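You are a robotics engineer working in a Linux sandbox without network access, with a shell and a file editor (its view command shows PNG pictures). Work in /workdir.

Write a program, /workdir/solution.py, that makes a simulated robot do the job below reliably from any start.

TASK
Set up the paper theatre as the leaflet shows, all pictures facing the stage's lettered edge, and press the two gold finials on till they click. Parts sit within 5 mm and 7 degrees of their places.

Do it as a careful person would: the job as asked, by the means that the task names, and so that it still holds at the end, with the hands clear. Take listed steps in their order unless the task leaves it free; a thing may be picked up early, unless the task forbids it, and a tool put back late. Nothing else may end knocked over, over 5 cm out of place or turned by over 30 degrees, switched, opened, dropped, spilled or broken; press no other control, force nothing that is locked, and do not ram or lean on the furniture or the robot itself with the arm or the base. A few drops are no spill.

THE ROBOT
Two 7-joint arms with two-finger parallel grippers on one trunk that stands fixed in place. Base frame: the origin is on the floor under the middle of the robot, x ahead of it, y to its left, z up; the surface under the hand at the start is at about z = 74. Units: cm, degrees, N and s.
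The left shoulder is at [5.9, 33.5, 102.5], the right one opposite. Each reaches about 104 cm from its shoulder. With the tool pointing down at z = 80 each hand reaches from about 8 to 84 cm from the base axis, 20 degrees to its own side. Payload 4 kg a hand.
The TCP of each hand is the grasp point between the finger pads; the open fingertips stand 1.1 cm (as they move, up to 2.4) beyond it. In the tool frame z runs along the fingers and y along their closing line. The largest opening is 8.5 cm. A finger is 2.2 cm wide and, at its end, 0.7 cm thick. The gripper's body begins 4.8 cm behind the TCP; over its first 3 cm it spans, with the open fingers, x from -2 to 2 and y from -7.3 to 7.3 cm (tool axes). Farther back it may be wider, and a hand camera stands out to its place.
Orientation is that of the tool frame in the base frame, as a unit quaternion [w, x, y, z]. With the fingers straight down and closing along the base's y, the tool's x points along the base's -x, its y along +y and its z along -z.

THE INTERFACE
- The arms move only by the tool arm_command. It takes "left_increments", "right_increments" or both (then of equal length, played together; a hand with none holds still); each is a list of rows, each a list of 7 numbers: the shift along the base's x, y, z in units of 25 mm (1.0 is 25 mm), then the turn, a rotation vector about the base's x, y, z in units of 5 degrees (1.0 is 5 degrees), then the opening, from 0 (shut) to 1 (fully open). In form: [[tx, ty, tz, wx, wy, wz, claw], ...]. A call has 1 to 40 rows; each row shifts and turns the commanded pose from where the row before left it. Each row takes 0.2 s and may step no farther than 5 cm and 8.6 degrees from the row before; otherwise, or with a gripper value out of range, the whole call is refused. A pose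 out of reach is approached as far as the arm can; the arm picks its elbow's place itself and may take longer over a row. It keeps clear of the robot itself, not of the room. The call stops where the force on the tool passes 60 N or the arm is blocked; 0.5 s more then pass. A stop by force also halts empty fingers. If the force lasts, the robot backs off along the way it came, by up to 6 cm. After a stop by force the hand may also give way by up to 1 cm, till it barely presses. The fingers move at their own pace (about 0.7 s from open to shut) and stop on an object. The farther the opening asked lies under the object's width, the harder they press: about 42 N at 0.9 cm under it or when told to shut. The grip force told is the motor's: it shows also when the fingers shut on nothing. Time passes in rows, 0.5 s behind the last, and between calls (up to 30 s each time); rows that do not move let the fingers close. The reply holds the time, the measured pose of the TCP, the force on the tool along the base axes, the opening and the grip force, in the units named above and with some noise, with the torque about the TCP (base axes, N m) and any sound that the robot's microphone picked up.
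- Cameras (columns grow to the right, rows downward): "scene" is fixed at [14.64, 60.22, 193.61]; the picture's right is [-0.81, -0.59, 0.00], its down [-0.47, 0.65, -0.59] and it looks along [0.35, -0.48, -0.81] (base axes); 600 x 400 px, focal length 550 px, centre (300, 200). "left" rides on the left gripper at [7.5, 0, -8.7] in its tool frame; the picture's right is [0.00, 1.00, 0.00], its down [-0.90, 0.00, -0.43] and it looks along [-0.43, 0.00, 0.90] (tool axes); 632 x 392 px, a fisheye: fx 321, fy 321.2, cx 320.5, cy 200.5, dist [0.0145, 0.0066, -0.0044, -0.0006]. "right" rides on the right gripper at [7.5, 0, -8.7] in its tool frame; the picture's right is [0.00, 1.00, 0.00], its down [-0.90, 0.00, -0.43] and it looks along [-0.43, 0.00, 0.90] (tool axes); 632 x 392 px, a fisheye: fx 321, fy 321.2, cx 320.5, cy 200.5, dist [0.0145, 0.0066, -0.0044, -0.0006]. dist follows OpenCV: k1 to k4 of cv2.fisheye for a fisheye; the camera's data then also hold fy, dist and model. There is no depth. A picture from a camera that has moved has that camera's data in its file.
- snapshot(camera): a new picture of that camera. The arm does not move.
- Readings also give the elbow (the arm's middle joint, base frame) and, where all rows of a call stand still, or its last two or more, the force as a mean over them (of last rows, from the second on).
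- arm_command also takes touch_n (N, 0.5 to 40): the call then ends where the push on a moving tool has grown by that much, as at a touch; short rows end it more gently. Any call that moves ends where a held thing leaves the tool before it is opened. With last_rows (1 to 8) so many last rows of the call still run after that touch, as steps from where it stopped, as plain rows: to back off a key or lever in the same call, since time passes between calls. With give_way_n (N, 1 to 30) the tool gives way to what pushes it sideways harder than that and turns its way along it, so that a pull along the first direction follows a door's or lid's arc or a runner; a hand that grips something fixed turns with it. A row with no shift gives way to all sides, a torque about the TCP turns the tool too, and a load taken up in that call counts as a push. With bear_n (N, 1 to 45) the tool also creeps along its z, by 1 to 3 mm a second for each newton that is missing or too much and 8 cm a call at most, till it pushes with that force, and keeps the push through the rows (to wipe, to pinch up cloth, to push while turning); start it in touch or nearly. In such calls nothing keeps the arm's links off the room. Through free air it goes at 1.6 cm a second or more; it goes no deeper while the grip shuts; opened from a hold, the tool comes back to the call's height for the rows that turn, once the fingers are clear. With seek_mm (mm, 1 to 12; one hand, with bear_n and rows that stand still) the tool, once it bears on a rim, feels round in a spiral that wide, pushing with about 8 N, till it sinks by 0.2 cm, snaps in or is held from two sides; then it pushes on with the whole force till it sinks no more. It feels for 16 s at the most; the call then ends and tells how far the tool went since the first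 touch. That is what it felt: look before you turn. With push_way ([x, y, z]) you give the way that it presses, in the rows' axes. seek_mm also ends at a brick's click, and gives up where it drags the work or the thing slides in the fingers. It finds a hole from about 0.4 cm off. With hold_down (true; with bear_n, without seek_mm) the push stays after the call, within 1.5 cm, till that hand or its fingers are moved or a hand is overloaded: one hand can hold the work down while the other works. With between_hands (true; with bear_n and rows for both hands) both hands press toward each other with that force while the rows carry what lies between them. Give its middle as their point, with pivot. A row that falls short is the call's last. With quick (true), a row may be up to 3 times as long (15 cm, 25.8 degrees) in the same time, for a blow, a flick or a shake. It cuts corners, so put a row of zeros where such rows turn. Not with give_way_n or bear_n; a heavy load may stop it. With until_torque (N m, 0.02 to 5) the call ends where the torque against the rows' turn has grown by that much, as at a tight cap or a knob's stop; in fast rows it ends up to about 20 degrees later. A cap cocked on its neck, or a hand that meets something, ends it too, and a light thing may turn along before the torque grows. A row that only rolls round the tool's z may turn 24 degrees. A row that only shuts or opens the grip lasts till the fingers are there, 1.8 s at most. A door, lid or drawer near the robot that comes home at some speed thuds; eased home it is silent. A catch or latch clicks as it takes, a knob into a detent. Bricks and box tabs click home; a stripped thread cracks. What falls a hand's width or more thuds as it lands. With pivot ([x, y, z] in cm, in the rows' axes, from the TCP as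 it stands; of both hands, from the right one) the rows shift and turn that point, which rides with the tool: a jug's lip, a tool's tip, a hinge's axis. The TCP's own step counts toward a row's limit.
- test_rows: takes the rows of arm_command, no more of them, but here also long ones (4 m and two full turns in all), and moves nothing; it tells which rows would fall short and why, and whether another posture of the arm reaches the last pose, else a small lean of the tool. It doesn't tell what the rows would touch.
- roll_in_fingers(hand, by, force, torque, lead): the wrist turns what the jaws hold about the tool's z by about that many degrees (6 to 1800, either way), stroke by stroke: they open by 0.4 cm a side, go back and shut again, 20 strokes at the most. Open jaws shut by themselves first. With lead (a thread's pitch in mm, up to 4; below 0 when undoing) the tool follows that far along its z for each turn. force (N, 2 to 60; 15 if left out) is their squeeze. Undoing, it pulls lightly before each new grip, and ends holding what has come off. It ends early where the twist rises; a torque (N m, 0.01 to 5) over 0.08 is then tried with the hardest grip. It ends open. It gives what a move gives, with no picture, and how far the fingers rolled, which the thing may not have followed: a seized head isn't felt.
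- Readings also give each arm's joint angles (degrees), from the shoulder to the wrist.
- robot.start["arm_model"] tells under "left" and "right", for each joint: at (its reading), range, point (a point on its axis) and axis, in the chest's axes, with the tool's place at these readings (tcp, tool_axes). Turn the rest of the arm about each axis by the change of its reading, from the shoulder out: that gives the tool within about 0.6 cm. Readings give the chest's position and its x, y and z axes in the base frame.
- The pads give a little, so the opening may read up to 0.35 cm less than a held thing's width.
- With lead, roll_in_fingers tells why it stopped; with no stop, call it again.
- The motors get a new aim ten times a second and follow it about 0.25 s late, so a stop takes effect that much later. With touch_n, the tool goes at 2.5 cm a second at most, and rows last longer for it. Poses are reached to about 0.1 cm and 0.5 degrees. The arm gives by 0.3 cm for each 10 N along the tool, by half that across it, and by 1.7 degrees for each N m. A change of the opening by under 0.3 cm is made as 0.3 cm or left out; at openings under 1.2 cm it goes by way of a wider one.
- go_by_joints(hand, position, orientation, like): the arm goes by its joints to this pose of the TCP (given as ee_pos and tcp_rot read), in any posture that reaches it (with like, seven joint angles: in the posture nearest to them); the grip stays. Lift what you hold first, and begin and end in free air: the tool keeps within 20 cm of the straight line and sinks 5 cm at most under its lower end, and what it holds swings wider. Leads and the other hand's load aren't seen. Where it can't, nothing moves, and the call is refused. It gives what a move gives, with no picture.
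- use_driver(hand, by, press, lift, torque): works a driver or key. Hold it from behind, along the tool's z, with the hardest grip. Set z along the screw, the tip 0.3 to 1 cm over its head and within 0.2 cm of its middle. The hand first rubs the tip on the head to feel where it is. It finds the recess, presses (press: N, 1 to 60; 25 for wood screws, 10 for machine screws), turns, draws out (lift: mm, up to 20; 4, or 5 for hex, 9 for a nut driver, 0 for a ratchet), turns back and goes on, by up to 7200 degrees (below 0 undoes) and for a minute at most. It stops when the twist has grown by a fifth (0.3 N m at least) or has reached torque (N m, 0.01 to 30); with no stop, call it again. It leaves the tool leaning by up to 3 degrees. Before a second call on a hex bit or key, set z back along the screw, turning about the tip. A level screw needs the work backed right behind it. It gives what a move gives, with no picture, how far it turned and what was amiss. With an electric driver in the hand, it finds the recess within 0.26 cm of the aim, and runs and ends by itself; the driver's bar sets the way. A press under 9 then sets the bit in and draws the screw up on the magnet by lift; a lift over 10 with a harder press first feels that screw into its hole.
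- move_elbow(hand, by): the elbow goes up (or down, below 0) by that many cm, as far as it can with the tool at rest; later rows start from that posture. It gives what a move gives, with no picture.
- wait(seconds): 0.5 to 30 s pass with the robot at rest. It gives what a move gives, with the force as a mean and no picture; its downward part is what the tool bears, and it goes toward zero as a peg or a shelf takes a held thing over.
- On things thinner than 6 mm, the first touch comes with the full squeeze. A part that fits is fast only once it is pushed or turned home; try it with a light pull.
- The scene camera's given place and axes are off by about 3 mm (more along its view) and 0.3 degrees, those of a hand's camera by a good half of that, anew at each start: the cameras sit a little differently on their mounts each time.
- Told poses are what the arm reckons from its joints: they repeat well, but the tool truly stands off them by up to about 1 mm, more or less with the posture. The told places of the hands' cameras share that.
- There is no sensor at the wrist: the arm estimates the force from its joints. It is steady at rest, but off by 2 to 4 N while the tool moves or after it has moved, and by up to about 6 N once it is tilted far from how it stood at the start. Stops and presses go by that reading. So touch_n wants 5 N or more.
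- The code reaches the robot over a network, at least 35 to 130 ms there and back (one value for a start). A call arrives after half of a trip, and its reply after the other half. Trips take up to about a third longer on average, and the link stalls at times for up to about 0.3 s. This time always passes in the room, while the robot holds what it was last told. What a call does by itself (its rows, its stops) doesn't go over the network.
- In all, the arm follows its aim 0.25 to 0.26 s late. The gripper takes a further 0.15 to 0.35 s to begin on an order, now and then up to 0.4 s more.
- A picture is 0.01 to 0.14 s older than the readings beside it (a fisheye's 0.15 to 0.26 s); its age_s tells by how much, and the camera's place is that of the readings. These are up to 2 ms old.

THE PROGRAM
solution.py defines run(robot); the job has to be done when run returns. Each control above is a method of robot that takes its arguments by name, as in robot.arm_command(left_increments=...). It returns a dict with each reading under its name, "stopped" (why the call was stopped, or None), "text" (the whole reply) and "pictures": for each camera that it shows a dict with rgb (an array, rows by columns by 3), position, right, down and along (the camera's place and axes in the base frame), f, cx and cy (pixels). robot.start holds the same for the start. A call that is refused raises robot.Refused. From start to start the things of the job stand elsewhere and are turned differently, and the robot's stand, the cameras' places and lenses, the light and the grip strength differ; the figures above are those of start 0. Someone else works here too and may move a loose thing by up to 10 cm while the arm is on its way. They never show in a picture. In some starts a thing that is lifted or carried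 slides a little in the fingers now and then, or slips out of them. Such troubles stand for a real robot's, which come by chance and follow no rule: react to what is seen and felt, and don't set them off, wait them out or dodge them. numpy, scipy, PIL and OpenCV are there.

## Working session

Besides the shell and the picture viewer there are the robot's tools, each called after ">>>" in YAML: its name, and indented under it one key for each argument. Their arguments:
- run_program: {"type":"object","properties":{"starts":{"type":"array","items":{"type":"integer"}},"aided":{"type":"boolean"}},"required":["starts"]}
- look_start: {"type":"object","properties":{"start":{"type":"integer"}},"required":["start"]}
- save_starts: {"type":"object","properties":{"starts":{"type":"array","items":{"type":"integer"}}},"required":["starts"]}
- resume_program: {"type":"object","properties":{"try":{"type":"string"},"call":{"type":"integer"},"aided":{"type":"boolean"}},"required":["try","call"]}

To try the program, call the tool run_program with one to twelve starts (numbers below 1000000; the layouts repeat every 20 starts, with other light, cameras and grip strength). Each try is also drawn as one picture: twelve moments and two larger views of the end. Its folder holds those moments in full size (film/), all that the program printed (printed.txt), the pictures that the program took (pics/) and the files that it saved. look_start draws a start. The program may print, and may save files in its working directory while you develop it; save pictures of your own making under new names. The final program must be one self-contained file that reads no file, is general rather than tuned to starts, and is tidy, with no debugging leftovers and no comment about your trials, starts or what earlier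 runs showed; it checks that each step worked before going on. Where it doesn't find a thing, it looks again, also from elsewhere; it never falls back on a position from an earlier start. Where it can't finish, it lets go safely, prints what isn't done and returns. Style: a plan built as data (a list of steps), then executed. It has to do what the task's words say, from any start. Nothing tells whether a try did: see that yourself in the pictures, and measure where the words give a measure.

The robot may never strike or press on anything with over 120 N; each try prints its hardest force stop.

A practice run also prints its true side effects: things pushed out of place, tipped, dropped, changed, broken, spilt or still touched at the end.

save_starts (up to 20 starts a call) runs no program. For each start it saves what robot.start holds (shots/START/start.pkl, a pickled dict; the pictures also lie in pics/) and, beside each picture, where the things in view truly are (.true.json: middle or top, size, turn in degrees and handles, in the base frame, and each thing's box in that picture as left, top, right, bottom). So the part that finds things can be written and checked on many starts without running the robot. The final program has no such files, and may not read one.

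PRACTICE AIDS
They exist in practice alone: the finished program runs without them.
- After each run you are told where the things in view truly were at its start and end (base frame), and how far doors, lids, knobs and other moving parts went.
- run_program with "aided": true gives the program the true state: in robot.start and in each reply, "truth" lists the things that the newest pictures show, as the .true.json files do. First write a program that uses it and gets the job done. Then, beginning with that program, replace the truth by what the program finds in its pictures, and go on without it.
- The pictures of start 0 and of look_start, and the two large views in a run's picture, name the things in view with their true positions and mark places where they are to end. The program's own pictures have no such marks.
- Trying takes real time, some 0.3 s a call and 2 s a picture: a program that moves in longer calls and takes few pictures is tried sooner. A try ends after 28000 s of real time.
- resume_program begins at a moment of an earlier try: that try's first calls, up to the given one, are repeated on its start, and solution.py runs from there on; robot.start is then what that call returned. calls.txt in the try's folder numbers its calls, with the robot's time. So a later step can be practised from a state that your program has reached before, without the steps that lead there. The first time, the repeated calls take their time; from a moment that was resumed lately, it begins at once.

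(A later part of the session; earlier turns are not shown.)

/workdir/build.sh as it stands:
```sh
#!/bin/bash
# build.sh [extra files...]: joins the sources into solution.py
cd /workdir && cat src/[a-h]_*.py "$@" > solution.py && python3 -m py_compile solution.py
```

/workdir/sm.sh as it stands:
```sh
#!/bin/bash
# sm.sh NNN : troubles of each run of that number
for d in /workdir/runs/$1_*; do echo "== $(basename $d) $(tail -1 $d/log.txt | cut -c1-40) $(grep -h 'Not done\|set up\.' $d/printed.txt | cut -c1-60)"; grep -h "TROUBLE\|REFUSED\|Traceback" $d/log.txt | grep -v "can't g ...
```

View /workdir/runs/032_start163/film.png

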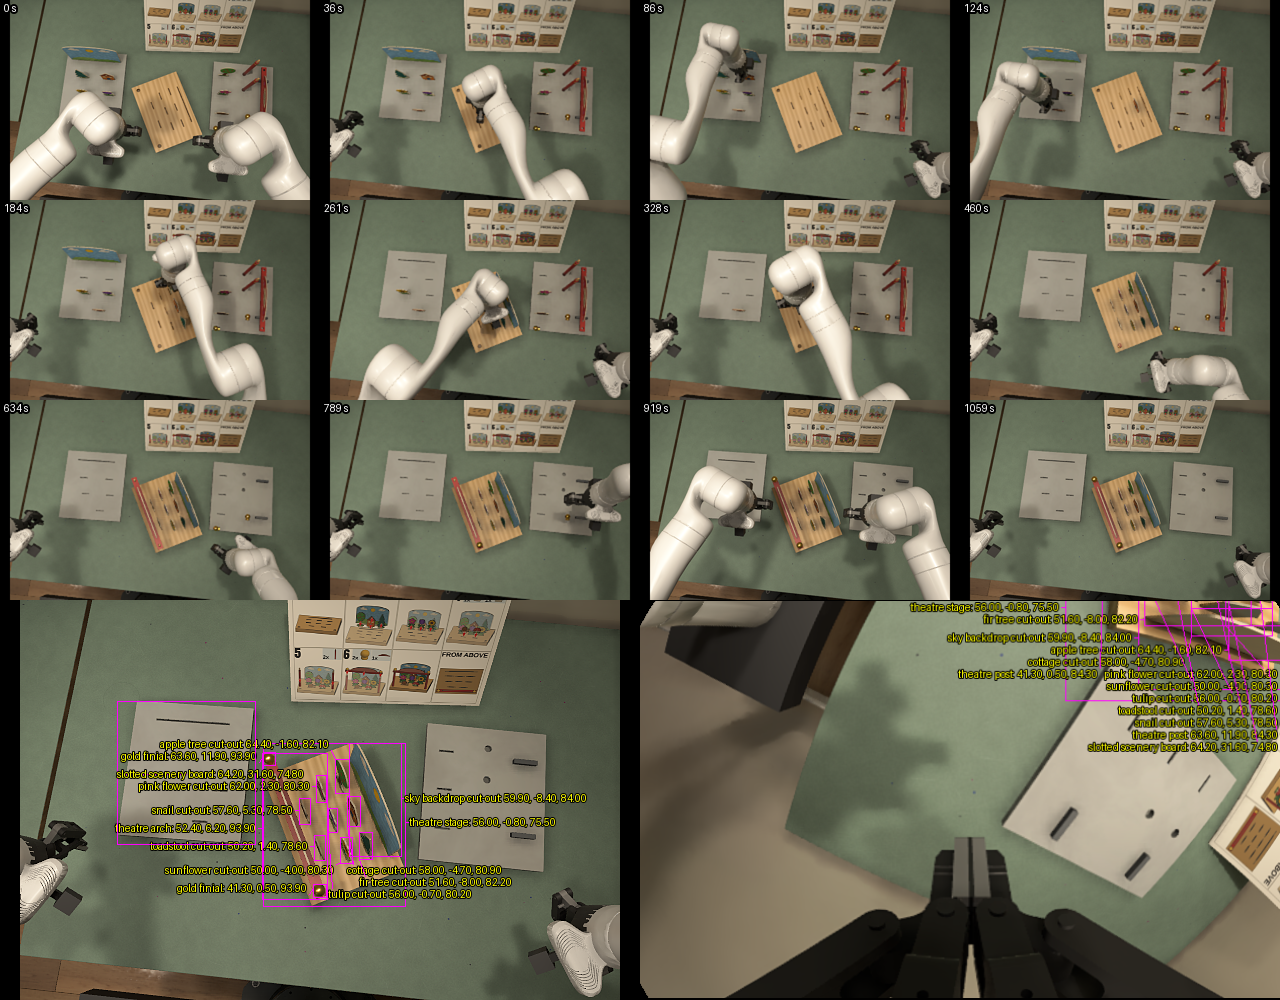

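```bash
cd /workdir && cat > tmp/ends.py <<'E'
"""ends.py file: lines 'start: stage x y yaw | backdrop x y yaw | ...' in the order of the truth line"""
import sys,numpy as np
P=[('backdrop',0,8.15),('apple',-7.2,4.35),('cottage',0,4.35),('fir',7.2,4.35),('pink',-6.8,-.05),('sun',6.8,-.05),('tulip',0,-.05),('toad',4.2,-4.65),('snail',-4.2,-4.65),('post',12.5,-7.85),('post',12.5,-7.85),('arch',0,-7.85),('finial',12.5,-7.85),('finial',12.5,-7.85)]
for l in open(sys.argv[1]):
    k,r=l.split(':'); r=[list(map(float,t.split())) for t in r.split('|')]
    (x,y,a),out=r[0],[]; c,s=np.cos(np.radians(a)),np.sin(np.radians(a))
    for (n,px,py),q in zip(P,r[1:]):
        lx,ly=c*(q[0]-x)+s*(q[1]-y),-s*(q[0]-x)+c*(q[1]-y)
        if n in('post','finial'): lx=abs(lx)
        out.append((np.hypot(lx-px,ly-py),n,round(lx-px,2),round(ly-py,2)))
    out.sort(reverse=True); print(k,'; '.join(f'{n} {10*d:.1f} mm ({a},{b})' for d,n,a,b in out[:3]))
E
cat > tmp/032.txt <<'E'
160: 62.5 -2.3 176|62.0 -10.4|69.4 -7.3|62.2 -6.6|55.1 -5.9|69.3 -2.6|55.7 -2.0|62.5 -2.2|58.6 2.6|66.9 2.1|75.4 4.8|50.5 6.3|63.0 5.6|75.5 4.8|50.5 6.4
161: 61.8 0.5 12|60.2 8.5|53.9 3.6|60.9 4.7|68.1 6.2|55.2 -0.9|68.5 1.8|61.9 0.4|66.9 -3.2|58.7 -4.9|51.2 -9.7|75.7 -4.7|63.5 -7.2|51.2 -9.7|75.6 -4.7
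162: 62.3 -3.3 13|60.5 4.6|54.2 -0.5|61.4 0.9|68.4 2.6|55.7 -5.0|69.0 -1.9|62.4 -3.4|67.6 -6.8|59.3 -8.8|52.0 -13.9|76.3 -8.1|64.2 -11.0|76.3 -8.0|52.0 -13.9
163: 56.0 -0.8 -153|59.9 -8.4|64.4 -1.6|58.0 -4.7|51.6 -8.0|62.0 2.3|50.0 -4.0|56.0 -0.7|50.2 1.4|57.6 5.3|63.6 11.9|41.3 0.5|52.4 6.2|41.3 0.5|63.6 11.9
164: 62.8 3.2 162|60.2 -4.6|68.2 -3.2|61.4 -1.0|54.5 1.3|69.2 1.1|56.2 5.2|62.7 3.2|60.2 8.9|68.2 6.3|77.1 6.7|53.4 14.5|65.3 10.6|77.1 6.7|53.4 14.5
165: 55.3 -0.9 18|52.9 6.9|47.0 1.3|54.0 3.5|60.9 5.4|48.8 -3.0|61.8 1.1|55.3 -0.9|60.6 -4.1|52.7 -6.6|45.7 -12.2|69.6 -4.6|57.7 -8.5|45.7 -12.2|69.6 -4.6
166: 59.3 -0.3 95|51.1 -1.0|55.3 -7.9|54.9 -0.7|54.1 6.5|59.9 -7.1|58.5 6.5|59.5 -0.3|63.5 4.3|64.3 -4.1|68.2 -12.1|65.9 12.9|67.1 0.4|65.9 12.9|68.2 -12.1
167: 63.3 -2.0 -97|71.8 -3.1|68.8 4.6|67.6 -2.5|67.0 -9.6|64.1 4.8|62.6 -8.7|63.3 -1.9|58.2 -5.6|59.2 2.8|57.1 11.4|54.0 -13.4|55.6 -1.0|57.1 11.4|54.0 -13.4
168: 62.4 -1.9 -12|64.0 6.1|56.3 4.1|63.3 2.4|70.3 1.2|55.7 -0.6|69.0 -3.5|62.4 -1.8|65.5 -7.3|57.3 -5.6|48.5 -7.0|73.0 -12.2|60.8 -9.6|48.5 -7.0|73.0 -12.1
169: 59.5 -2.1 28|55.7 5.1|51.1 -1.4|57.4 1.8|63.7 5.3|53.5 -5.4|65.6 1.0|59.5 -2.2|65.4 -4.3|58.0 -8.2|52.1 -14.9|74.2 -3.3|63.2 -9.1|52.1 -14.9|74.2 -3.3
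E
python3 tmp/ends.py tmp/032.txt; cp solution.py tmp/solution_032.py; tail -75 runs/032_start163/calls.txt | awk '{printf "%s:%s:%s ",$1,$2,substr($4,1,4)}'; sed -n 1,154p src/z_debug.py | grep -n "def \|heard" 
```

```text
160 fir 2.5 mm (-0.07,-0.24); sun 2.3 mm (0.0,0.23); post 1.8 mm (-0.13,-0.13)
161 apple 3.5 mm (0.12,0.32); fir 1.7 mm (0.15,-0.08); finial 1.3 mm (-0.08,-0.11)
162 apple 2.1 mm (-0.06,0.2); toad 1.8 mm (0.18,0.05); post 1.8 mm (-0.08,-0.16)
163 backdrop 3.9 mm (-0.02,0.39); apple 1.9 mm (0.08,0.18); sun 1.8 mm (-0.0,0.18)
164 sun 2.1 mm (0.1,0.19); tulip 1.2 mm (0.1,0.08); apple 1.1 mm (0.09,0.07)
165 apple 3.1 mm (-0.01,0.31); cottage 2.7 mm (0.12,0.24); toad 1.5 mm (-0.15,-0.03)
166 apple 3.0 mm (-0.02,0.3); sun 2.6 mm (0.04,0.25); fir 2.4 mm (0.03,0.24)
167 backdrop 4.2 mm (0.06,0.42); apple 3.1 mm (-0.02,0.3); fir 2.7 mm (-0.11,0.25)
168 fir 3.5 mm (-0.12,0.32); apple 2.5 mm (-0.01,0.25); tulip 1.5 mm (-0.02,0.15)
169 apple 2.4 mm (0.11,0.21); fir 2.1 mm (-0.02,0.21); post 1.4 mm (-0.08,-0.11)
462:898.2:arm_ 463:900.4:arm_ 464:905.9:go_b 465:908.6:arm_ 466:910.2:arm_ 467:912.9:arm_ 468:914.0:wait 469:914.0:snap 470:915.2:wait 471:915.3:snap 472:919.0:snap 473:922.0:arm_ 474:924.3:arm_ 475:925.4:wait 476:925.5:snap 477:927.2:arm_ 478:934.1:go_b 479:935.3:arm_ 480:941.3:arm_ 481:942.3:arm_ 482:944.5:arm_ 483:950.8:go_b 484:953.5:arm_ 485:955.1:arm_ 486:957.7:arm_ 487:958.9:wait 488:959.0:snap 489:960.1:wait 490:960.2:snap 491:963.9:snap 492:966.8:arm_ 493:969.0:arm_ 494:970.2:wait 495:970.3:snap 496:972.0:arm_ 497:978.9:go_b 498:980.1:arm_ 499:986.2:arm_ 500:987.1:arm_ 501:989.4:arm_ 502:995.7:go_b 503:998.4:arm_ 504:1000.0:arm_ 505:1002.6:arm_ 506:1003.8:wait 507:1003.9:snap 508:1005.0:wait 509:1005.1:snap 510:1009.2:snap 511:1012.1:arm_ 512:1014.4:arm_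 513:1015.5:wait 514:1015.5:snap 515:1017.5:arm_ 516:1024.4:go_b 517:1025.6:arm_ 518:1031.9:arm_ 519:1032.9:arm_ 520:1035.3:arm_ 521:1036.4:wait 522:1036.5:snap 523:1038.9:arm_ 524:1040.0:wait 525:1040.1:snap 526:1046.6:go_b 527:1049.1:arm_ 528:1050.2:wait 529:1050.3:snap 530:1051.8:arm_ 531:1052.9:wait 532:1053.0:snap 533:1055.1:arm_ 534:1056.2:wait 535:1056.3:snap 536:1058.6:arm_ 10:def log(*a, show=False):
16:def state_of(rig):
25:def restore(rig, st, readings=True):
38:    def __init__(self, robot):
43:    def __getattr__(self, name):
44:        def call(**kw):
82:def true_of(name):
89:def overlay(tag, view, edges):
98:def fit_pose(edges_of, pose, views, leeway, spans=(0.5, 0.25, 0.1), screens=None):
112:def fit_mount(*a):
119:def _tinit(self, *a):
125:def _rinit(self, robot):
134:def traced(index, action):
135:    def step(rig, *arguments):
145:def run(robot):
```

```bash
cd /workdir && ./build.sh src/z_debug.py && sed -n 36,80p src/z_debug.py
```

```text
class Spy:
    def __init__(self, robot):
        self.r, self.Refused, self.start = robot, robot.Refused, RESUME['first'] if RESUME else robot.start
        DBG['first'] = {k: v for k, v in self.start.items()}
        pickle.dump(DBG['first'], open("first.pkl", "wb"))

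    def __getattr__(self, name):
        def call(**kw):
            pred = None
            if name == 'arm_command' and not any('increments' not in k for k in kw):
                a = DBG['rig'].arms['left' if 'left_increments' in kw else 'right']
                q, P = a.joints, a.tool.copy()
                for r in np.array(kw[a.hand + '_increments']):
                    N = nudge([0, 0, 0, *r[3:6] * 5]) @ P; N[:3, 3] = P[:3, 3] + r[:3] * 2.5; P = N
                    q, pl = a.chain.follow(q, P)
                    if q is None: break
                pred = None if q is None else pl[3]
                q0 = a.joints
            try: rep = getattr(self.r, name)(**kw)
            except self.Refused:
                log('REFUSED', name, kw); raise
            if pred is not None and not rep['stopped'] and len(kw[a.hand + '_increments']) > 3:
                DBG.setdefault('moves', []).append((DBG['call'] + 1, a.hand, q0, a.tool, kw[a.hand + '_increments'], rep[a.hand + '_joint angles'], rep[a.hand + '_elbow'], pred, rep['time'] - DBG['t']))
                pickle.dump(DBG['moves'], open('moves.pkl', 'wb'))
            DBG['call'] += 1
            DBG['t'] = rep.get('time', DBG['t'])
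            for t in rep.get('truth', []) if isinstance(rep.get('truth'), list) else (rep.get('truth') or {}).get('things', []):
                DBG['truth'].setdefault(t['name'], {})[DBG['call']] = DBG['truth'].get(t['name'], {}).get(DBG['call'], []) + [t]
            if name == 'snapshot':
                DBG['snap'] += 1
                pic = rep['pictures'][kw['camera']]
                pickle.dump(dict(picture=pic, camera=kw['camera'], state=state_of(DBG['rig']), truth=rep.get('truth')), open(f"s{DBG['call']:04d}.pkl", "wb"))
                log('snapshot', kw['camera'])
            elif name != 'wait':
                h = kw.get('hand') or ('left' if 'left_increments' in kw else 'right')
                opts = {k: v for k, v in kw.items() if 'increments' not in k and k not in ('hand', 'position', 'orientation', 'like')}
                if 'like' in kw: opts = f"J {np.round(rep[h + '_joint angles'])}" + (' LIKEOFF' if np.abs(np.subtract(rep[h + '_joint angles'], kw['like'])).max() > 10 else '')
                extra = {k: v for k, v in rep.items() if not k.startswith(('left', 'right', 'chest')) and k not in ('time', 'stopped', 'text', 'pictures', 'truth') and not k.startswith(('stopped in', 'stops so', 'hardest'))}
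                log(name[:4], h[0], len(kw.get(h + '_increments', [])), opts or '', aim_of(pose_of(rep[h + '_ee_pos'], rep[h + '_tcp_rot'])),
                    'F', np.array(rep[h + '_wrist_force']).round(1), 'op', rep[h + '_opening'], rep[h + '_grasp_force'], 'E', np.round(rep[h + '_elbow']), '' if pred is None or rep['stopped'] or norm(pred - rep[h + '_elbow']) < 1.5 else f"OFF {norm(pred - rep[h + '_elbow']):.1f}", extra or '',
                    ('STOP ' + rep['stopped'][:90]) if rep['stopped'] else '')
            return rep
        return call
```

>>> run_program:
  starts: [163,164,170,171,172,173,174,175,176,177,178,179]
  aided: true

```text
start 163: the program ran to its end; ended at 950 s after 476 calls; force stops 0; side effects: none; picture: runs/033_start163/film.png
truly, at the start (base frame, cm): theatre stage middle [56.0, -0.8, 75.5], turned -153.0 degrees; sky backdrop cut-out middle [75.1, 31.9, 82.6], turned -88.0 degrees; apple tree cut-out middle [74.1, -24.0, 80.7], turned -90.0 degrees; cottage cut-out middle [67.4, 25.1, 79.5], turned -88.0 degrees; fir tree cut-out middle [67.0, 36.1, 80.8], turned -88.0 degrees; pink flower cut-out middle [65.8, -24.0, 78.9], turned -90.0 degrees; sunflower cut-out middle [60.0, 34.4, 78.9], turned -88.0 degrees; tulip cut-out middle [60.4, 23.9, 78.8], turned -88.0 degrees; toadstool cut-out middle [53.3, 27.2, 77.2], turned -88.0 degrees; snail cut-out middle [57.3, -24.0, 77.1], turned -90.0 degrees; theatre post middle [75.8, -33.0, 83.9], turned -90.0 degrees; theatre post middle [68.8, -33.0, 83.9], turned -90.0 degrees; theatre arch middle [65.3, -40.8, 79.1], turned -180.0 degrees; gold finial middle [50.9, -22.1, 76.6], turned 152.0 degrees; gold finial middle [57.0, -34.9, 76.6],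 turned 64.0 degrees; slotted scenery board middle [64.1, 31.6, 74.8], turned -88.0 degrees
truly, at the end (base frame, cm): theatre stage middle [56.0, -0.8, 75.5], turned -153.0 degrees; sky backdrop cut-out middle [59.7, -8.0, 84.0], turned -153.0 degrees; apple tree cut-out middle [64.5, -1.6, 82.1], turned -153.0 degrees; cottage cut-out middle [57.9, -4.5, 80.9], turned -153.0 degrees; fir tree cut-out middle [51.6, -8.0, 82.2], turned -153.0 degrees; pink flower cut-out middle [62.0, 2.3, 80.3], turned -153.0 degrees; sunflower cut-out middle [50.0, -3.8, 80.3], turned -153.0 degrees; tulip cut-out middle [56.0, -0.7, 80.2], turned -153.0 degrees; toadstool cut-out middle [50.2, 1.4, 78.6], turned -153.0 degrees; snail cut-out middle [57.6, 5.2, 78.5], turned -153.0 degrees; theatre post middle [63.6, 11.9, 84.3], turned -53.0 degrees; theatre post middle [41.3, 0.5, 84.3], turned -52.0 degrees; theatre arch middle [52.4, 6.2, 93.9], turned -153.0 degrees; gold finial middle [41.3, 0.5, 93.9], turned -34.0 degrees; gold finial middle [63.6, 11.9, 93.9], turned -92.0 degrees; slotted scenery board middle [64.2, 31.6, 74.8], turned -88.0 degrees
Trouble: the second finial hasn't clicked.
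The theatre is set up.
[476   950] END cpu 85

start 164: the program ran to its end; ended at 951 s after 436 calls; force stops 0; side effects: none; picture: runs/033_start164/film.png
truly, at the start (base frame, cm): theatre stage middle [62.8, 3.2, 75.5], turned 162.0 degrees; sky backdrop cut-out middle [75.4, 35.9, 82.6], turned -90.0 degrees; apple tree cut-out middle [66.4, -21.7, 80.7], turned -100.0 degrees; cottage cut-out middle [67.4, 29.4, 79.5], turned -90.0 degrees; fir tree cut-out middle [67.4, 40.4, 80.8], turned -90.0 degrees; pink flower cut-out middle [58.2, -20.2, 78.9], turned -100.0 degrees; sunflower cut-out middle [60.4, 38.9, 78.9], turned -90.0 degrees; tulip cut-out middle [60.4, 28.4, 78.8], turned -90.0 degrees; toadstool cut-out middle [53.4, 32.0, 77.2], turned -90.0 degrees; snail cut-out middle [49.8, -18.7, 77.1], turned -100.0 degrees; theatre post middle [66.4, -30.8, 83.9], turned -100.0 degrees; theatre post middle [59.6, -29.6, 83.9], turned -100.0 degrees; theatre arch middle [54.7, -36.6, 79.1], turned 170.0 degrees; gold finial middle [52.1, -39.6, 76.6], turned 147.0 degrees; gold finial middle [62.0, -22.3, 76.6], turned 7.0 degrees; arch parts board middle [56.2, -28.5, 75.4], turned -100.0 degrees
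truly, at the end (base frame, cm): theatre stage middle [62.8, 3.2, 75.5], turned 162.0 degrees; sky backdrop cut-out middle [60.2, -4.6, 84.0], turned 162.0 degrees; apple tree cut-out middle [68.1, -3.5, 82.1], turned 162.0 degrees; cottage cut-out middle [61.4, -1.0, 80.9], turned 162.0 degrees; fir tree cut-out middle [54.6, 1.3, 82.2], turned 162.0 degrees; pink flower cut-out middle [69.2, 1.1, 80.3], turned 162.0 degrees; sunflower cut-out middle [56.3, 5.4, 80.3], turned 162.0 degrees; tulip cut-out middle [62.8, 3.2, 80.2], turned 162.0 degrees; toadstool cut-out middle [60.2, 8.9, 78.6], turned 162.0 degrees; snail cut-out middle [68.2, 6.3, 78.5], turned 162.0 degrees; theatre post middle [77.1, 6.7, 84.3], turned -16.0 degrees; theatre post middle [53.4, 14.6, 84.3], turned -14.0 degrees; theatre arch middle [65.3, 10.6, 93.9], turned 162.0 degrees; gold finial middle [77.2, 6.7, 93.9], turned 161.0 degrees; gold finial middle [53.3, 14.5, 93.9], turned 151.0 degrees; arch parts board middle [56.2, -28.5, 75.4], turned -100.0 degrees
Trouble: the right hand finds no grip for the arch.
The theatre is set up.
[436   951] END cpu 110

start 170: the program ran to its end; ended at 885 s after 471 calls; force stops 0; side effects: none; picture: runs/033_start170/film.png
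truly, at the start (base frame, cm): theatre stage middle [60.2, -2.5, 75.5], turned 1.0 degrees; sky backdrop cut-out middle [73.6, 26.6, 82.6], turned -102.0 degrees; apple tree cut-out middle [69.6, -27.0, 80.7], turned -99.0 degrees; cottage cut-out middle [64.4, 21.9, 79.5], turned -102.0 degrees; fir tree cut-out middle [66.7, 32.7, 80.8], turned -102.0 degrees; pink flower cut-out middle [61.4, -25.7, 78.9], turned -99.0 degrees; sunflower cut-out middle [59.6, 32.7, 78.9], turned -102.0 degrees; tulip cut-out middle [57.4, 22.4, 78.8], turned -102.0 degrees; toadstool cut-out middle [51.3, 27.3, 77.2], turned -102.0 degrees; snail cut-out middle [53.0, -24.4, 77.1], turned -99.0 degrees; theatre post middle [69.8, -36.2, 83.9], turned -99.0 degrees; theatre post middle [62.9, -35.1, 83.9], turned -99.0 degrees; theatre arch middle [58.2, -42.2, 79.1], turned 171.0 degrees; gold finial middle [74.7, -31.5, 76.6], turned 159.0 degrees; gold finial middle [55.4, -31.2, 76.6], turned 156.0 degrees; arch parts board middle [59.5, -34.0, 75.4], turned -99.0 degrees
truly, at the end (base frame, cm): theatre stage middle [60.2, -2.5, 75.5], turned 1.0 degrees; sky backdrop cut-out middle [60.1, 5.7, 84.0], turned 1.0 degrees; apple tree cut-out middle [52.9, 2.0, 82.1], turned 1.0 degrees; cottage cut-out middle [60.2, 1.9, 80.9], turned 1.0 degrees; fir tree cut-out middle [67.3, 2.0, 82.2], turned 1.0 degrees; pink flower cut-out middle [53.5, -2.7, 80.3], turned 1.0 degrees; sunflower cut-out middle [67.1, -2.4, 80.3], turned 1.0 degrees; tulip cut-out middle [60.2, -2.5, 80.2], turned 1.0 degrees; toadstool cut-out middle [64.6, -7.0, 78.6], turned 2.0 degrees; snail cut-out middle [56.1, -7.2, 78.5], turned 1.0 degrees; theatre post middle [47.9, -10.6, 84.3], turned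 -100.0 degrees; theatre post middle [72.9, -10.1, 84.3], turned -57.0 degrees; theatre arch middle [60.4, -10.3, 93.9], turned 1.0 degrees; gold finial middle [47.9, -10.6, 93.9], turned -30.0 degrees; gold finial middle [72.9, -10.1, 93.9], turned -132.0 degrees; arch parts board middle [59.6, -34.0, 75.4], turned -99.0 degrees
Trouble: the first finial has moved.
The theatre is set up.
[470   885] END cpu 74

start 171: the program ran to its end; ended at 1217 s after 381 calls; force stops 0; side effects: none; picture: runs/033_start171/film.png
truly, at the start (base frame, cm): theatre stage middle [66.6, 2.3, 75.5], turned -91.0 degrees; sky backdrop cut-out middle [75.3, 37.3, 82.6], turned -94.0 degrees; apple tree cut-out middle [73.1, -20.8, 80.7], turned -89.0 degrees; cottage cut-out middle [66.9, 31.3, 79.5], turned -94.0 degrees; fir tree cut-out middle [67.6, 42.3, 80.8], turned -94.0 degrees; pink flower cut-out middle [64.7, -20.9, 78.9], turned -89.0 degrees; sunflower cut-out middle [60.5, 41.3, 78.9], turned -94.0 degrees; tulip cut-out middle [59.8, 30.8, 78.8], turned -94.0 degrees; toadstool cut-out middle [53.1, 34.8, 77.2], turned -94.0 degrees; snail cut-out middle [56.2, -21.0, 77.1], turned -89.0 degrees; theatre post middle [74.8, -29.8, 83.9], turned -89.0 degrees; theatre post middle [67.8, -29.9, 83.9], turned -89.0 degrees; theatre arch middle [64.4, -37.7, 79.1], turned -179.0 degrees; gold finial middle [69.3, -18.6, 76.6], turned 75.0 degrees; gold finial middle [61.6, -21.5, 76.6], turned 42.0 degrees; arch parts board middle [64.3, -29.4, 75.4], turned -89.0 degrees
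truly, at the end (base frame, cm): theatre stage middle [66.6, 2.3, 75.5], turned -91.0 degrees; sky backdrop cut-out middle [68.2, 37.8, 78.2], turned -94.0 degrees; apple tree cut-out middle [70.8, 9.5, 82.1], turned -91.0 degrees; cottage cut-out middle [71.0, 2.3, 80.9], turned -91.0 degrees; fir tree cut-out middle [70.9, -4.9, 82.2], turned -91.0 degrees; pink flower cut-out middle [64.7, -20.9, 78.9], turned -89.0 degrees; sunflower cut-out middle [60.6, 41.3, 78.9], turned -94.0 degrees; tulip cut-out middle [60.2, 30.8, 78.8], turned -94.0 degrees; toadstool cut-out middle [53.4, 34.7, 77.2], turned -94.0 degrees; snail cut-out middle [56.2, -21.0, 77.1], turned -89.0 degrees; theatre post middle [74.8, -29.8, 83.9], turned -89.0 degrees; theatre post middle [67.8, -29.9, 83.9], turned -89.0 degrees; theatre arch middle [64.4, -37.7, 79.1], turned -179.0 degrees; gold finial middle [69.3, -18.6, 76.6], turned 75.0 degrees; gold finial middle [61.6, -21.5, 76.6], turned 42.0 degrees; slotted scenery board middle [64.7, 38.0, 74.8], turned -94.0 degrees
Trouble: the right hand finds no grip for the apple tree.
Trouble: the right hand finds no grip for the apple tree.
Trouble: the right hand finds no grip for the apple tree.
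Trouble: the right hand finds no grip for the apple tree.
Trouble: the right hand finds no grip for the apple tree.
Trouble: the backdrop slipped out of the fingers.
Trouble: no hand finds a grip on the fallen backdrop.
Trouble: no hand finds a grip on the fallen backdrop.
Trouble: no hand finds a grip on the fallen backdrop.
Trouble: the backdrop is nowhere to be seen.
Trouble: no hand finds a grip on the fallen backdrop.
Not done: set the backdrop; set the tulip; set the sunflower; set the pink flower; set the toadstool; set the snail; set the first post; set the second post; see how the posts lean; set the arch; press the first finial on; press the second finial on; check the theatre.
[381  1217] END cpu 1502

start 172: the program ran to its end; ended at 813 s after 419 calls; force stops 0; side effects: none; picture: runs/033_start172/film.png
truly, at the start (base frame, cm): theatre stage middle [57.1, -0.5, 75.5], turned 8.0 degrees; sky backdrop cut-out middle [75.8, 31.8, 82.6], turned -90.0 degrees; apple tree cut-out middle [73.4, -29.7, 80.7], turned -101.0 degrees; cottage cut-out middle [67.7, 25.4, 79.5], turned -90.0 degrees; fir tree cut-out middle [67.8, 36.4, 80.8], turned -90.0 degrees; pink flower cut-out middle [65.2, -28.1, 78.9], turned -101.0 degrees; sunflower cut-out middle [60.8, 34.9, 78.9], turned -90.0 degrees; tulip cut-out middle [60.7, 24.4, 78.8], turned -90.0 degrees; toadstool cut-out middle [53.8, 27.9, 77.2], turned -90.0 degrees; snail cut-out middle [56.9, -26.4, 77.1], turned -101.0 degrees; theatre post middle [73.2, -38.9, 83.9], turned -101.0 degrees; theatre post middle [66.4, -37.5, 83.9], turned -101.0 degrees; theatre arch middle [61.4, -44.4, 79.1], turned 169.0 degrees; gold finial middle [59.8, -31.8, 76.6], turned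 -59.0 degrees; gold finial middle [70.8, -27.0, 76.6], turned 144.0 degrees; slotted scenery board middle [64.8, 31.9, 74.8], turned -90.0 degrees
truly, at the end (base frame, cm): theatre stage middle [57.1, -0.5, 75.5], turned 8.0 degrees; sky backdrop cut-out middle [56.0, 7.5, 84.0], turned 8.0 degrees; apple tree cut-out middle [49.3, 3.1, 82.1], turned 8.0 degrees; cottage cut-out middle [56.6, 4.0, 80.9], turned 8.0 degrees; fir tree cut-out middle [63.7, 4.7, 82.2], turned 8.0 degrees; pink flower cut-out middle [50.4, -1.6, 80.3], turned 8.0 degrees; sunflower cut-out middle [63.9, 0.5, 80.3], turned 8.0 degrees; tulip cut-out middle [57.2, -0.6, 80.2], turned 7.0 degrees; toadstool cut-out middle [62.0, -4.6, 78.6], turned 8.0 degrees; snail cut-out middle [53.6, -5.7, 78.5], turned 8.0 degrees; theatre post middle [45.8, -10.0, 84.3], turned -93.0 degrees; theatre post middle [70.5, -6.7, 84.3], turned -32.0 degrees; theatre arch middle [58.1, -8.3, 93.9], turned 8.0 degrees; gold finial middle [70.5, -6.7, 93.9], turned 144.0 degrees; gold finial middle [45.8, -10.0, 93.9], turned -175.0 degrees; arch parts board middle [63.0, -36.3, 75.4], turned -101.0 degrees
The theatre is set up.
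[419   813] END cpu 68

start 173: the program ran to its end; ended at 1041 s after 520 calls; force stops 0; side effects: none; picture: runs/033_start173/film.png
truly, at the start (base frame, cm): theatre stage middle [64.8, 0.4, 75.5], turned 11.0 degrees; sky backdrop cut-out middle [76.0, 31.1, 82.6], turned -95.0 degrees; apple tree cut-out middle [70.4, -26.5, 80.7], turned -92.0 degrees; cottage cut-out middle [67.5, 25.3, 79.5], turned -95.0 degrees; fir tree cut-out middle [68.4, 36.2, 80.8], turned -95.0 degrees; pink flower cut-out middle [62.0, -26.2, 78.9], turned -92.0 degrees; sunflower cut-out middle [61.3, 35.3, 78.9], turned -95.0 degrees; tulip cut-out middle [60.4, 24.9, 78.8], turned -95.0 degrees; toadstool cut-out middle [53.8, 28.9, 77.2], turned -95.0 degrees; snail cut-out middle [53.5, -25.9, 77.1], turned -92.0 degrees; theatre post middle [71.7, -35.5, 83.9], turned -92.0 degrees; theatre post middle [64.7, -35.3, 83.9], turned -92.0 degrees; theatre arch middle [61.0, -43.0, 79.1], turned 178.0 degrees; gold finial middle [59.9, -16.8, 75.0], turned -159.0 degrees; gold finial middle [64.8, -27.7, 76.6], turned 149.0 degrees; slotted scenery board middle [65.1, 32.0, 74.8], turned -95.0 degrees
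truly, at the end (base frame, cm): theatre stage middle [64.8, 0.4, 75.5], turned 11.0 degrees; sky backdrop cut-out middle [63.3, 8.4, 84.0], turned 11.0 degrees; apple tree cut-out middle [56.9, 3.4, 82.1], turned 11.0 degrees; cottage cut-out middle [64.0, 4.5, 80.9], turned 11.0 degrees; fir tree cut-out middle [71.1, 6.0, 82.2], turned 11.0 degrees; pink flower cut-out middle [58.1, -0.9, 80.3], turned 10.0 degrees; sunflower cut-out middle [71.4, 1.6, 80.3], turned 11.0 degrees; tulip cut-out middle [64.8, 0.4, 80.2], turned 11.0 degrees; toadstool cut-out middle [69.8, -3.4, 78.6], turned 11.0 degrees; snail cut-out middle [61.5, -4.9, 78.5], turned 11.0 degrees; theatre post middle [53.9, -9.6, 84.3], turned -30.0 degrees; theatre post middle [78.5, -5.0, 84.3], turned -9.0 degrees; theatre arch middle [66.2, -7.3, 93.9], turned 10.0 degrees; gold finial middle [78.4, -5.0, 93.9], turned -78.0 degrees; gold finial middle [54.0, -9.6, 93.9], turned 158.0 degrees; arch parts board middle [61.3, -34.7, 75.4], turned -92.0 degrees
Trouble: the toadstool slipped out of the fingers.
The theatre is set up.
[520  1041] END cpu 87

start 174: the program ran to its end; ended at 1285 s after 688 calls; force stops 0; side effects: none; picture: runs/033_start174/film.png
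truly, at the start (base frame, cm): theatre stage middle [62.1, 2.5, 75.5], turned -87.0 degrees; sky backdrop cut-out middle [70.6, 39.0, 82.6], turned -78.0 degrees; apple tree cut-out middle [73.0, -22.9, 80.7], turned -94.0 degrees; cottage cut-out middle [64.1, 31.0, 79.5], turned -78.0 degrees; fir tree cut-out middle [61.9, 41.8, 80.8], turned -78.0 degrees; pink flower cut-out middle [64.7, -22.2, 78.9], turned -94.0 degrees; sunflower cut-out middle [55.3, 38.9, 78.9], turned -78.0 degrees; tulip cut-out middle [57.4, 28.6, 78.8], turned -78.0 degrees; toadstool cut-out middle [49.9, 30.6, 77.2], turned -78.0 degrees; snail cut-out middle [56.2, -21.6, 77.1], turned -94.0 degrees; theatre post middle [74.0, -32.0, 83.9], turned -94.0 degrees; theatre post middle [67.0, -31.5, 83.9], turned -94.0 degrees; theatre arch middle [62.9, -39.0, 79.1], turned 176.0 degrees; gold finial middle [58.8, -28.6, 76.6], turned 136.0 degrees; gold finial middle [87.3, -35.3, 75.0], turned 118.0 degrees; slotted scenery board middle [59.9, 36.8, 74.8], turned -78.0 degrees
truly, at the end (base frame, cm): theatre stage middle [62.1, 2.5, 75.5], turned -87.0 degrees; sky backdrop cut-out middle [70.2, 2.9, 84.0], turned -87.0 degrees; apple tree cut-out middle [66.0, 9.9, 82.1], turned -87.0 degrees; cottage cut-out middle [66.4, 2.6, 80.9], turned -87.0 degrees; fir tree cut-out middle [66.8, -4.5, 82.2], turned -87.0 degrees; pink flower cut-out middle [61.7, 9.2, 80.3], turned -87.0 degrees; sunflower cut-out middle [62.6, -4.4, 80.3], turned -87.0 degrees; tulip cut-out middle [62.0, 2.5, 80.2], turned -87.0 degrees; toadstool cut-out middle [57.7, -2.0, 78.6], turned -87.0 degrees; snail cut-out middle [57.2, 6.4, 78.5], turned -87.0 degrees; theatre post middle [53.7,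 14.8, 84.3], turned -144.0 degrees; theatre post middle [54.2, -10.7, 86.5], turned -50.0 degrees; theatre arch middle [54.1, 2.7, 95.0], turned -89.0 degrees; gold finial middle [54.3, -9.8, 96.1], turned -61.0 degrees; gold finial middle [53.9, 15.0, 94.1], turned 72.0 degrees; slotted scenery board middle [59.9, 36.8, 74.8], turned -78.0 degrees
Trouble: the second post slipped out of the fingers.
Trouble: the second finial slipped out of the fingers.
Trouble: the second finial slipped out of the fingers.
Trouble: the first finial isn't seen in its place.
Trouble: the arch isn't seen in its place.
Trouble: the arch isn't seen in its place.
Trouble: the arch isn't seen in its place.
Trouble: the first finial isn't seen in its place.
Trouble: the arch isn't seen in its place.
Not done: check the theatre.
[688  1285] END cpu 159

start 175: the program ran to its end; ended at 877 s after 446 calls; force stops 0; side effects: none; picture: runs/033_start175/film.png
truly, at the start (base frame, cm): theatre stage middle [63.2, -6.1, 75.5], turned -171.0 degrees; sky backdrop cut-out middle [75.1, 24.3, 82.6], turned -94.0 degrees; apple tree cut-out middle [73.9, -29.5, 80.7], turned -89.0 degrees; cottage cut-out middle [66.7, 18.4, 79.5], turned -94.0 degrees; fir tree cut-out middle [67.4, 29.4, 80.8], turned -94.0 degrees; pink flower cut-out middle [65.6, -29.7, 78.9], turned -89.0 degrees; sunflower cut-out middle [60.3, 28.4, 78.9], turned -94.0 degrees; tulip cut-out middle [59.6, 17.9, 78.8], turned -94.0 degrees; toadstool cut-out middle [52.9, 21.9, 77.2], turned -94.0 degrees; snail cut-out middle [57.1, -29.8, 77.1], turned -89.0 degrees; theatre post middle [75.7, -38.5, 83.9], turned -89.0 degrees; theatre post middle [68.7, -38.6, 83.9], turned -89.0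 degrees; theatre arch middle [65.3, -46.5, 79.1], turned -179.0 degrees; gold finial middle [79.2, -37.7, 76.6], turned -106.0 degrees; gold finial middle [51.8, -37.4, 76.6], turned -10.0 degrees; arch parts board middle [65.2, -38.2, 75.4], turned -89.0 degrees
truly, at the end (base frame, cm): theatre stage middle [63.2, -6.1, 75.5], turned -171.0 degrees; sky backdrop cut-out middle [64.4, -14.2, 84.0], turned -171.0 degrees; apple tree cut-out middle [71.0, -9.5, 82.1], turned -171.0 degrees; cottage cut-out middle [63.8, -10.4, 80.9], turned -171.0 degrees; fir tree cut-out middle [56.7, -11.5, 82.2], turned -171.0 degrees; pink flower cut-out middle [69.9, -5.0, 80.3], turned -171.0 degrees; sunflower cut-out middle [56.4, -7.3, 80.3], turned -171.0 degrees; tulip cut-out middle [63.1, -6.0, 80.2], turned -171.0 degrees; toadstool cut-out middle [58.3, -2.1, 78.6], turned -171.0 degrees; snail cut-out middle [66.6, -0.8, 78.5], turned -172.0 degrees; theatre post middle [74.3, 3.6, 84.3], turned -72.0 degrees; theatre post middle [49.6, -0.3, 84.3], turned -73.0 degrees; theatre arch middle [62.0, 1.7, 93.9], turned -171.0 degrees; gold finial middle [74.3, 3.6, 93.9], turned 165.0 degrees; gold finial middle [49.6, -0.3, 93.9], turned -180.0 degrees; arch parts board middle [65.4, -38.2, 75.4], turned -89.0 degrees
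The theatre is set up.
[446   877] END cpu 70

start 176: the program ran to its end; ended at 1122 s after 484 calls; force stops 0; side effects: none; picture: runs/033_start176/film.png
truly, at the start (base frame, cm): theatre stage middle [61.0, -2.3, 75.5], turned -88.0 degrees; sky backdrop cut-out middle [72.7, 33.1, 82.6], turned -91.0 degrees; apple tree cut-out middle [69.3, -25.1, 80.7], turned -80.0 degrees; cottage cut-out middle [64.6, 26.8, 79.5], turned -91.0 degrees; fir tree cut-out middle [64.8, 37.8, 80.8], turned -91.0 degrees; pink flower cut-out middle [61.1, -26.5, 78.9], turned -80.0 degrees; sunflower cut-out middle [57.8, 36.4, 78.9], turned -91.0 degrees; tulip cut-out middle [57.6, 25.9, 78.8], turned -91.0 degrees; toadstool cut-out middle [50.7, 29.5, 77.2], turned -91.0 degrees; snail cut-out middle [52.8, -27.9, 77.1], turned -80.0 degrees; theatre post middle [72.5, -33.7, 83.9], turned -80.0 degrees; theatre post middle [65.6, -34.8, 83.9], turned -80.0 degrees; theatre arch middle [63.5, -43.1, 79.1], turned -170.0 degrees; gold finial middle [64.5, -23.2, 76.6], turned 77.0 degrees; gold finial middle [49.2, -24.6, 76.6], turned 157.0 degrees; arch parts board middle [62.1, -34.9, 75.4], turned -80.0 degrees
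truly, at the end (base frame, cm): theatre stage middle [61.0, -2.3, 75.5], turned -88.0 degrees; sky backdrop cut-out middle [69.2, -2.0, 84.0], turned -88.0 degrees; apple tree cut-out middle [65.1, 5.0, 82.1], turned -88.0 degrees; cottage cut-out middle [65.2, -2.1, 80.9], turned -88.0 degrees; fir tree cut-out middle [65.7, -9.3, 82.2], turned -88.0 degrees; pink flower cut-out middle [60.7, 4.5, 80.3], turned -87.0 degrees; sunflower cut-out middle [61.4, -9.1, 80.3], turned -88.0 degrees; tulip cut-out middle [61.2, -2.3, 80.2], turned -88.0 degrees; toadstool cut-out middle [56.5, -6.7, 78.6], turned -88.0 degrees; snail cut-out middle [56.3, 1.8, 78.5], turned -88.0 degrees; theatre post middle [72.5, -33.7, 83.9], turned -80.0 degrees; theatre post middle [53.4, -3.9, 77.7], turned 121.0 degrees; theatre arch middle [63.4, -43.1, 79.1], turned -170.0 degrees; gold finial middle [64.5, -23.2, 76.6], turned 77.0 degrees; gold finial middle [49.2, -24.6, 76.6], turned 157.0 degrees; slotted scenery board middle [61.7, 33.3, 74.8], turned -91.0 degrees
Trouble: the toadstool slipped out of the fingers.
Trouble: the toadstool has moved.
Trouble: the fingers missed the toadstool.
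Trouble: the first post slipped out of the fingers.
Trouble: the right hand has no free way.
Trouble: the right hand has no free way.
Trouble: the right hand has no free way.
Trouble: the right hand has no free way.
Trouble: the right hand has no free way.
Trouble: the first post slipped out of the fingers.
Not done: set the first post; set the second post; see how the posts lean; set the arch; press the first finial on; press the second finial on; check the theatre.
[484  1122] END cpu 106

start 177: the program ran to its end; ended at 856 s after 345 calls; force stops 0; side effects: none; picture: runs/033_start177/film.png
truly, at the start (base frame, cm): theatre stage middle [63.8, 1.8, 75.5], turned -6.0 degrees; sky backdrop cut-out middle [75.1, 30.8, 82.6], turned -92.0 degrees; apple tree cut-out middle [68.9, -22.8, 80.7], turned -79.0 degrees; cottage cut-out middle [66.9, 24.6, 79.5], turned -92.0 degrees; fir tree cut-out middle [67.2, 35.6, 80.8], turned -92.0 degrees; pink flower cut-out middle [60.8, -24.4, 78.9], turned -79.0 degrees; sunflower cut-out middle [60.2, 34.3, 78.9], turned -92.0 degrees; tulip cut-out middle [59.9, 23.8, 78.8], turned -92.0 degrees; toadstool cut-out middle [53.0, 27.4, 77.2], turned -92.0 degrees; snail cut-out middle [52.4, -26.0, 77.1], turned -79.0 degrees; theatre post middle [72.3, -31.3, 83.9], turned -79.0 degrees; theatre post middle [65.4, -32.7, 83.9], turned -79.0 degrees; theatre arch middle [63.5, -41.0, 79.1], turned -169.0 degrees; gold finial middle [66.3, -24.5, 76.6], turned 169.0 degrees; arch parts board middle [61.9, -32.8, 75.4], turned -79.0 degrees
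truly, at the end (base frame, cm): theatre stage middle [63.8, 1.8, 75.5], turned -6.0 degrees; sky backdrop cut-out middle [64.6, 9.9, 84.0], turned -6.0 degrees; apple tree cut-out middle [57.1, 7.1, 82.1], turned -6.0 degrees; cottage cut-out middle [64.2, 6.3, 80.9], turned -6.0 degrees; fir tree cut-out middle [71.4, 5.4, 82.2], turned -6.0 degrees; pink flower cut-out middle [57.0, 2.5, 80.3], turned -6.0 degrees; sunflower cut-out middle [70.5, 1.1, 80.3], turned -6.0 degrees; tulip cut-out middle [63.7, 1.8, 80.2], turned -6.0 degrees; toadstool cut-out middle [67.5, -3.2, 78.6], turned -6.0 degrees; snail cut-out middle [59.1, -2.3, 78.5], turned -6.0 degrees; theatre post middle [72.3, -31.3, 83.9], turned -79.0 degrees; theatre post middle [37.2, 13.0, 74.7], turned -167.0 degrees; theatre arch middle [63.5, -41.0, 79.1], turned -169.0 degrees; gold finial middle [66.2, -24.5, 76.6], turned 169.0 degrees; gold finial middle [67.4, -44.1, 76.6], turned 164.0 degrees; arch parts board middle [61.9, -32.8, 75.4], turned -79.0 degrees
Trouble: the tulip slipped out of the fingers.
Trouble: the first post slipped out of the fingers.
Trouble: the first post has moved.
Trouble: the right hand has no free way.
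Trouble: the left hand has no free way.
Trouble: the right hand has no free way.
Trouble: the left hand has no free way.
Trouble: the right hand has no free way.
Trouble: the left hand has no free way.
Trouble: the right hand has no free way.
Trouble: the left hand has no free way.
Trouble: the right hand has no free way.
Not done: set the first post; set the second post; see how the posts lean; set the arch; press the first finial on; press the second finial on; check the theatre.
[345   856] END cpu 250

start 178: the program ran to its end; ended at 881 s after 454 calls; force stops 0; side effects: none; picture: runs/033_start178/film.png
truly, at the start (base frame, cm): theatre stage middle [55.4, -2.9, 75.5], turned -16.0 degrees; sky backdrop cut-out middle [72.5, 31.9, 82.6], turned -82.0 degrees; apple tree cut-out middle [74.1, -24.1, 80.7], turned -90.0 degrees; cottage cut-out middle [65.5, 24.4, 79.5], turned -82.0 degrees; fir tree cut-out middle [64.0, 35.3, 80.8], turned -82.0 degrees; pink flower cut-out middle [65.8, -24.1, 78.9], turned -90.0 degrees; sunflower cut-out middle [57.3, 32.9, 78.9], turned -82.0 degrees; tulip cut-out middle [58.7, 22.5, 78.8], turned -82.0 degrees; toadstool cut-out middle [51.3, 25.0, 77.2], turned -82.0 degrees; snail cut-out middle [57.3, -24.1, 77.1], turned -90.0 degrees; theatre post middle [75.8, -33.1, 83.9], turned -90.0 degrees; theatre post middle [68.8, -33.1, 83.9], turned -90.0 degrees; theatre arch middle [65.3, -40.9, 79.1], turned 180.0 degrees; gold finial middle [47.0, -29.0, 75.0], turned 125.0 degrees; gold finial middle [56.5, -29.6, 76.6], turned -170.0 degrees; arch parts board middle [65.3, -32.6, 75.4], turned -90.0 degrees
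truly, at the end (base frame, cm): theatre stage middle [55.4, -2.9, 75.5], turned -16.0 degrees; sky backdrop cut-out middle [57.7, 5.0, 84.0], turned -16.0 degrees; apple tree cut-out middle [49.8, 3.6, 82.1], turned -16.0 degrees; cottage cut-out middle [56.6, 1.3, 80.9], turned -16.0 degrees; fir tree cut-out middle [63.6, -0.7, 82.2], turned -16.0 degrees; pink flower cut-out middle [48.9, -1.0, 80.3], turned -16.0 degrees; sunflower cut-out middle [61.9, -4.6, 80.3], turned -16.0 degrees; tulip cut-out middle [55.4, -2.9, 80.2], turned -16.0 degrees; toadstool cut-out middle [58.2, -8.5, 78.6], turned -16.0 degrees; snail cut-out middle [50.1, -6.2, 78.5], turned -16.0 degrees; theatre post middle [41.2, -6.9, 84.3], turned -19.0 degrees; theatre post middle [65.2, -13.9, 84.3], turned -57.0 degrees; theatre arch middle [53.2, -10.3, 93.9], turned -16.0 degrees; gold finial middle [65.2, -13.9, 93.9], turned 101.0 degrees; gold finial middle [41.2, -6.9, 93.9], turned -78.0 degrees; slotted scenery board middle [61.6, 30.4, 74.8], turned -82.0 degrees
The theatre is set up.
[454   881] END cpu 72

start 179: the program ran to its end; ended at 717 s after 392 calls; force stops 0; side effects: none; picture: runs/033_start179/film.png
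truly, at the start (base frame, cm): theatre stage middle [62.2, -2.4, 75.5], turned -96.0 degrees; sky backdrop cut-out middle [74.1, 30.7, 82.6], turned -95.0 degrees; apple tree cut-out middle [75.6, -28.7, 80.7], turned -89.0 degrees; cottage cut-out middle [65.5, 25.0, 79.5], turned -95.0 degrees; fir tree cut-out middle [66.6, 36.0, 80.8], turned -95.0 degrees; pink flower cut-out middle [67.3, -28.9, 78.9], turned -89.0 degrees; sunflower cut-out middle [59.5, 35.1, 78.9], turned -95.0 degrees; tulip cut-out middle [58.5, 24.7, 78.8], turned -95.0 degrees; toadstool cut-out middle [51.8, 28.8, 77.2], turned -95.0 degrees; snail cut-out middle [58.8, -29.1, 77.1], turned -89.0 degrees; theatre post middle [77.5, -37.7, 83.9], turned -89.0 degrees; theatre post middle [70.5, -37.8, 83.9], turned -89.0 degrees; theatre arch middle [67.2, -45.7, 79.1], turned -179.0 degrees; gold finial middle [55.5, -28.8, 76.6], turned -47.0 degrees; gold finial middle [66.9, -38.5, 76.6], turned -179.0 degrees; slotted scenery board middle [63.2, 31.8, 74.8], turned -95.0 degrees
truly, at the end (base frame, cm): theatre stage middle [62.2, -2.4, 75.5], turned -96.0 degrees; sky backdrop cut-out middle [70.3, -3.1, 84.0], turned -96.0 degrees; apple tree cut-out middle [67.4, 4.3, 82.1], turned -96.0 degrees; cottage cut-out middle [66.5, -2.8, 80.9], turned -95.0 degrees; fir tree cut-out middle [65.8, -9.9, 82.2], turned -96.0 degrees; pink flower cut-out middle [62.6, 4.4, 80.3], turned -95.0 degrees; sunflower cut-out middle [61.6, -9.1, 80.3], turned -96.0 degrees; tulip cut-out middle [61.9, -2.3, 80.2], turned -96.0 degrees; toadstool cut-out middle [57.1, -6.1, 78.6], turned -95.0 degrees; snail cut-out middle [57.9, 2.2, 78.5], turned -95.0 degrees; theatre post middle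 [55.5, 10.8, 84.3], turned -16.0 degrees; theatre post middle [53.1, -14.1, 84.3], turned -37.0 degrees; theatre arch middle [54.4, -1.6, 93.9], turned -96.0 degrees; gold finial middle [55.5, 10.8, 93.9], turned -137.0 degrees; gold finial middle [53.1, -14.0, 93.9], turned 109.0 degrees; slotted scenery board middle [63.2, 31.8, 74.8], turned -95.0 degrees
The theatre is set up.
[392   717] END cpu 56
```

```bash
cd /workdir; ./sm.sh 033 | grep -A14 "start177" | cut -c1-150 | head -16; cat lg.sh; cat tmp/fk.py
```

```text
== 033_start177 [345   856] END cpu 250 Not done: set the first post; set the second post; see how t
[133   294] TROUBLE the tulip slipped out of the fingers
[284   645] TROUBLE the first post slipped out of the fingers
[336   785] TROUBLE the first post has moved
[337   791] TROUBLE the right hand has no free way
[337   791] TROUBLE the left hand has no free way
[338   794] TROUBLE the right hand has no free way
[338   794] TROUBLE the left hand has no free way
[338   794] TROUBLE the right hand has no free way
[338   794] TROUBLE the left hand has no free way
[338   794] TROUBLE the right hand has no free way
[338   794] TROUBLE the left hand has no free way
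[338   794] TROUBLE the right hand has no free way
[338   794] TROUBLE the right hand has no free way
== 033_start178 [454   881] END cpu 72 The theatre is set up.
#!/bin/bash
# lg.sh run from to : compact log
awk -v a=$2 -v b=$3 '{n=substr($0,2,3)+0} n>=a && n<=b' /workdir/runs/$1/log.txt | grep -v "snapshot" | sed "s/{'stopped in.*STOP/STOP/; s/  */ /g; s/\[ /[/g; s/ \]/]/g; s/E \[[^]]*\]//; s/'touch_n': /t/" | cut -c1-${4:-165}
"""fake robot set to a saved state"""
import sys,os,re,ast
ARGS=sys.argv[1:]
exec(open('/workdir/fake.py').read().split("if __name__")[0])
exec(open('/workdir/src/z_debug.py').read().split("def state_of")[1].split("class Spy")[0].join(["def state_of",""]))
exec(open('/workdir/tmp/why.py').read())
def load(f): return pickle.load(open(f,'rb'))
def calls(run): return sorted(int(f[-8:-4]) for f in glob.glob(f'/workdir/runs/{run}/s[0-9]*.pkl'))
_seize=seize
def seize(rig,arm,part,hold):
    rig.robot.thick=hold.pinch or part.thickness; _seize(rig,arm,part,hold)
    print('     seize',arm.hand,aim_of(hold.take),'pinch',round(hold.pinch,1),'merit',round(hold.merit,1),'grip',aim_of(hold.grip))
pick_up=_shut
_mp=match_poses
def match_poses(edges,poses,views,*a,**k):
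    if sys._getframe(1).f_code.co_name=='inspect_load':
        held=sys._getframe(1).f_locals['held']; return -np.array([gap(p,held)[0]+gap(p,held)[1] for p in poses])
    return _mp(edges,poses,views,*a,**k)
_go=Rig.go
def go(self,arm,*goals):
    try: return _go(self,arm,*goals)
    except Trouble:
        if os.environ.get('WHY'):
            print('goals',len(goals))
            for g in goals[:int(os.environ['WHY'])]: why(self,arm,g,2)
        raise
Rig.go=go
def at(run,st):
    i=int(run.split('start')[1])%20
    install(i); R=Fake(i); R.start=load(f'/workdir/runs/{run}/first.pkl'); rig=Rig(R); restore(rig,st); R.info=''
    for h,a in rig.arms.items():
        R.P[h]=a.tool.copy(); R.q[h]=a.joints.copy(); R.r[h+'_opening']=a.opening; a.sent=a.tool
        R.r[h+'_ee_pos']=list(a.tool[:3,3]); R.r[h+'_tcp_rot']=list(np.roll(Rotation.from_matrix(a.tool[:3,:3]).as_quat(),1)); R.r[h+'_joint angles']=list(np.degrees(a.joints))
    return rig
def attempt(rig,f,*a):
    t0=time.time()
    try: f(rig,*a); print(f'     OK robot {rig.robot.t:.0f} cpu {time.time()-t0:.0f}',flush=True)
    except Trouble as e: print(f'     TROUBLE {e} robot {rig.robot.t:.0f} cpu {time.time()-t0:.0f}',[f.name for f in traceback.extract_tb(e.__traceback__)][1:],flush=True)
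```

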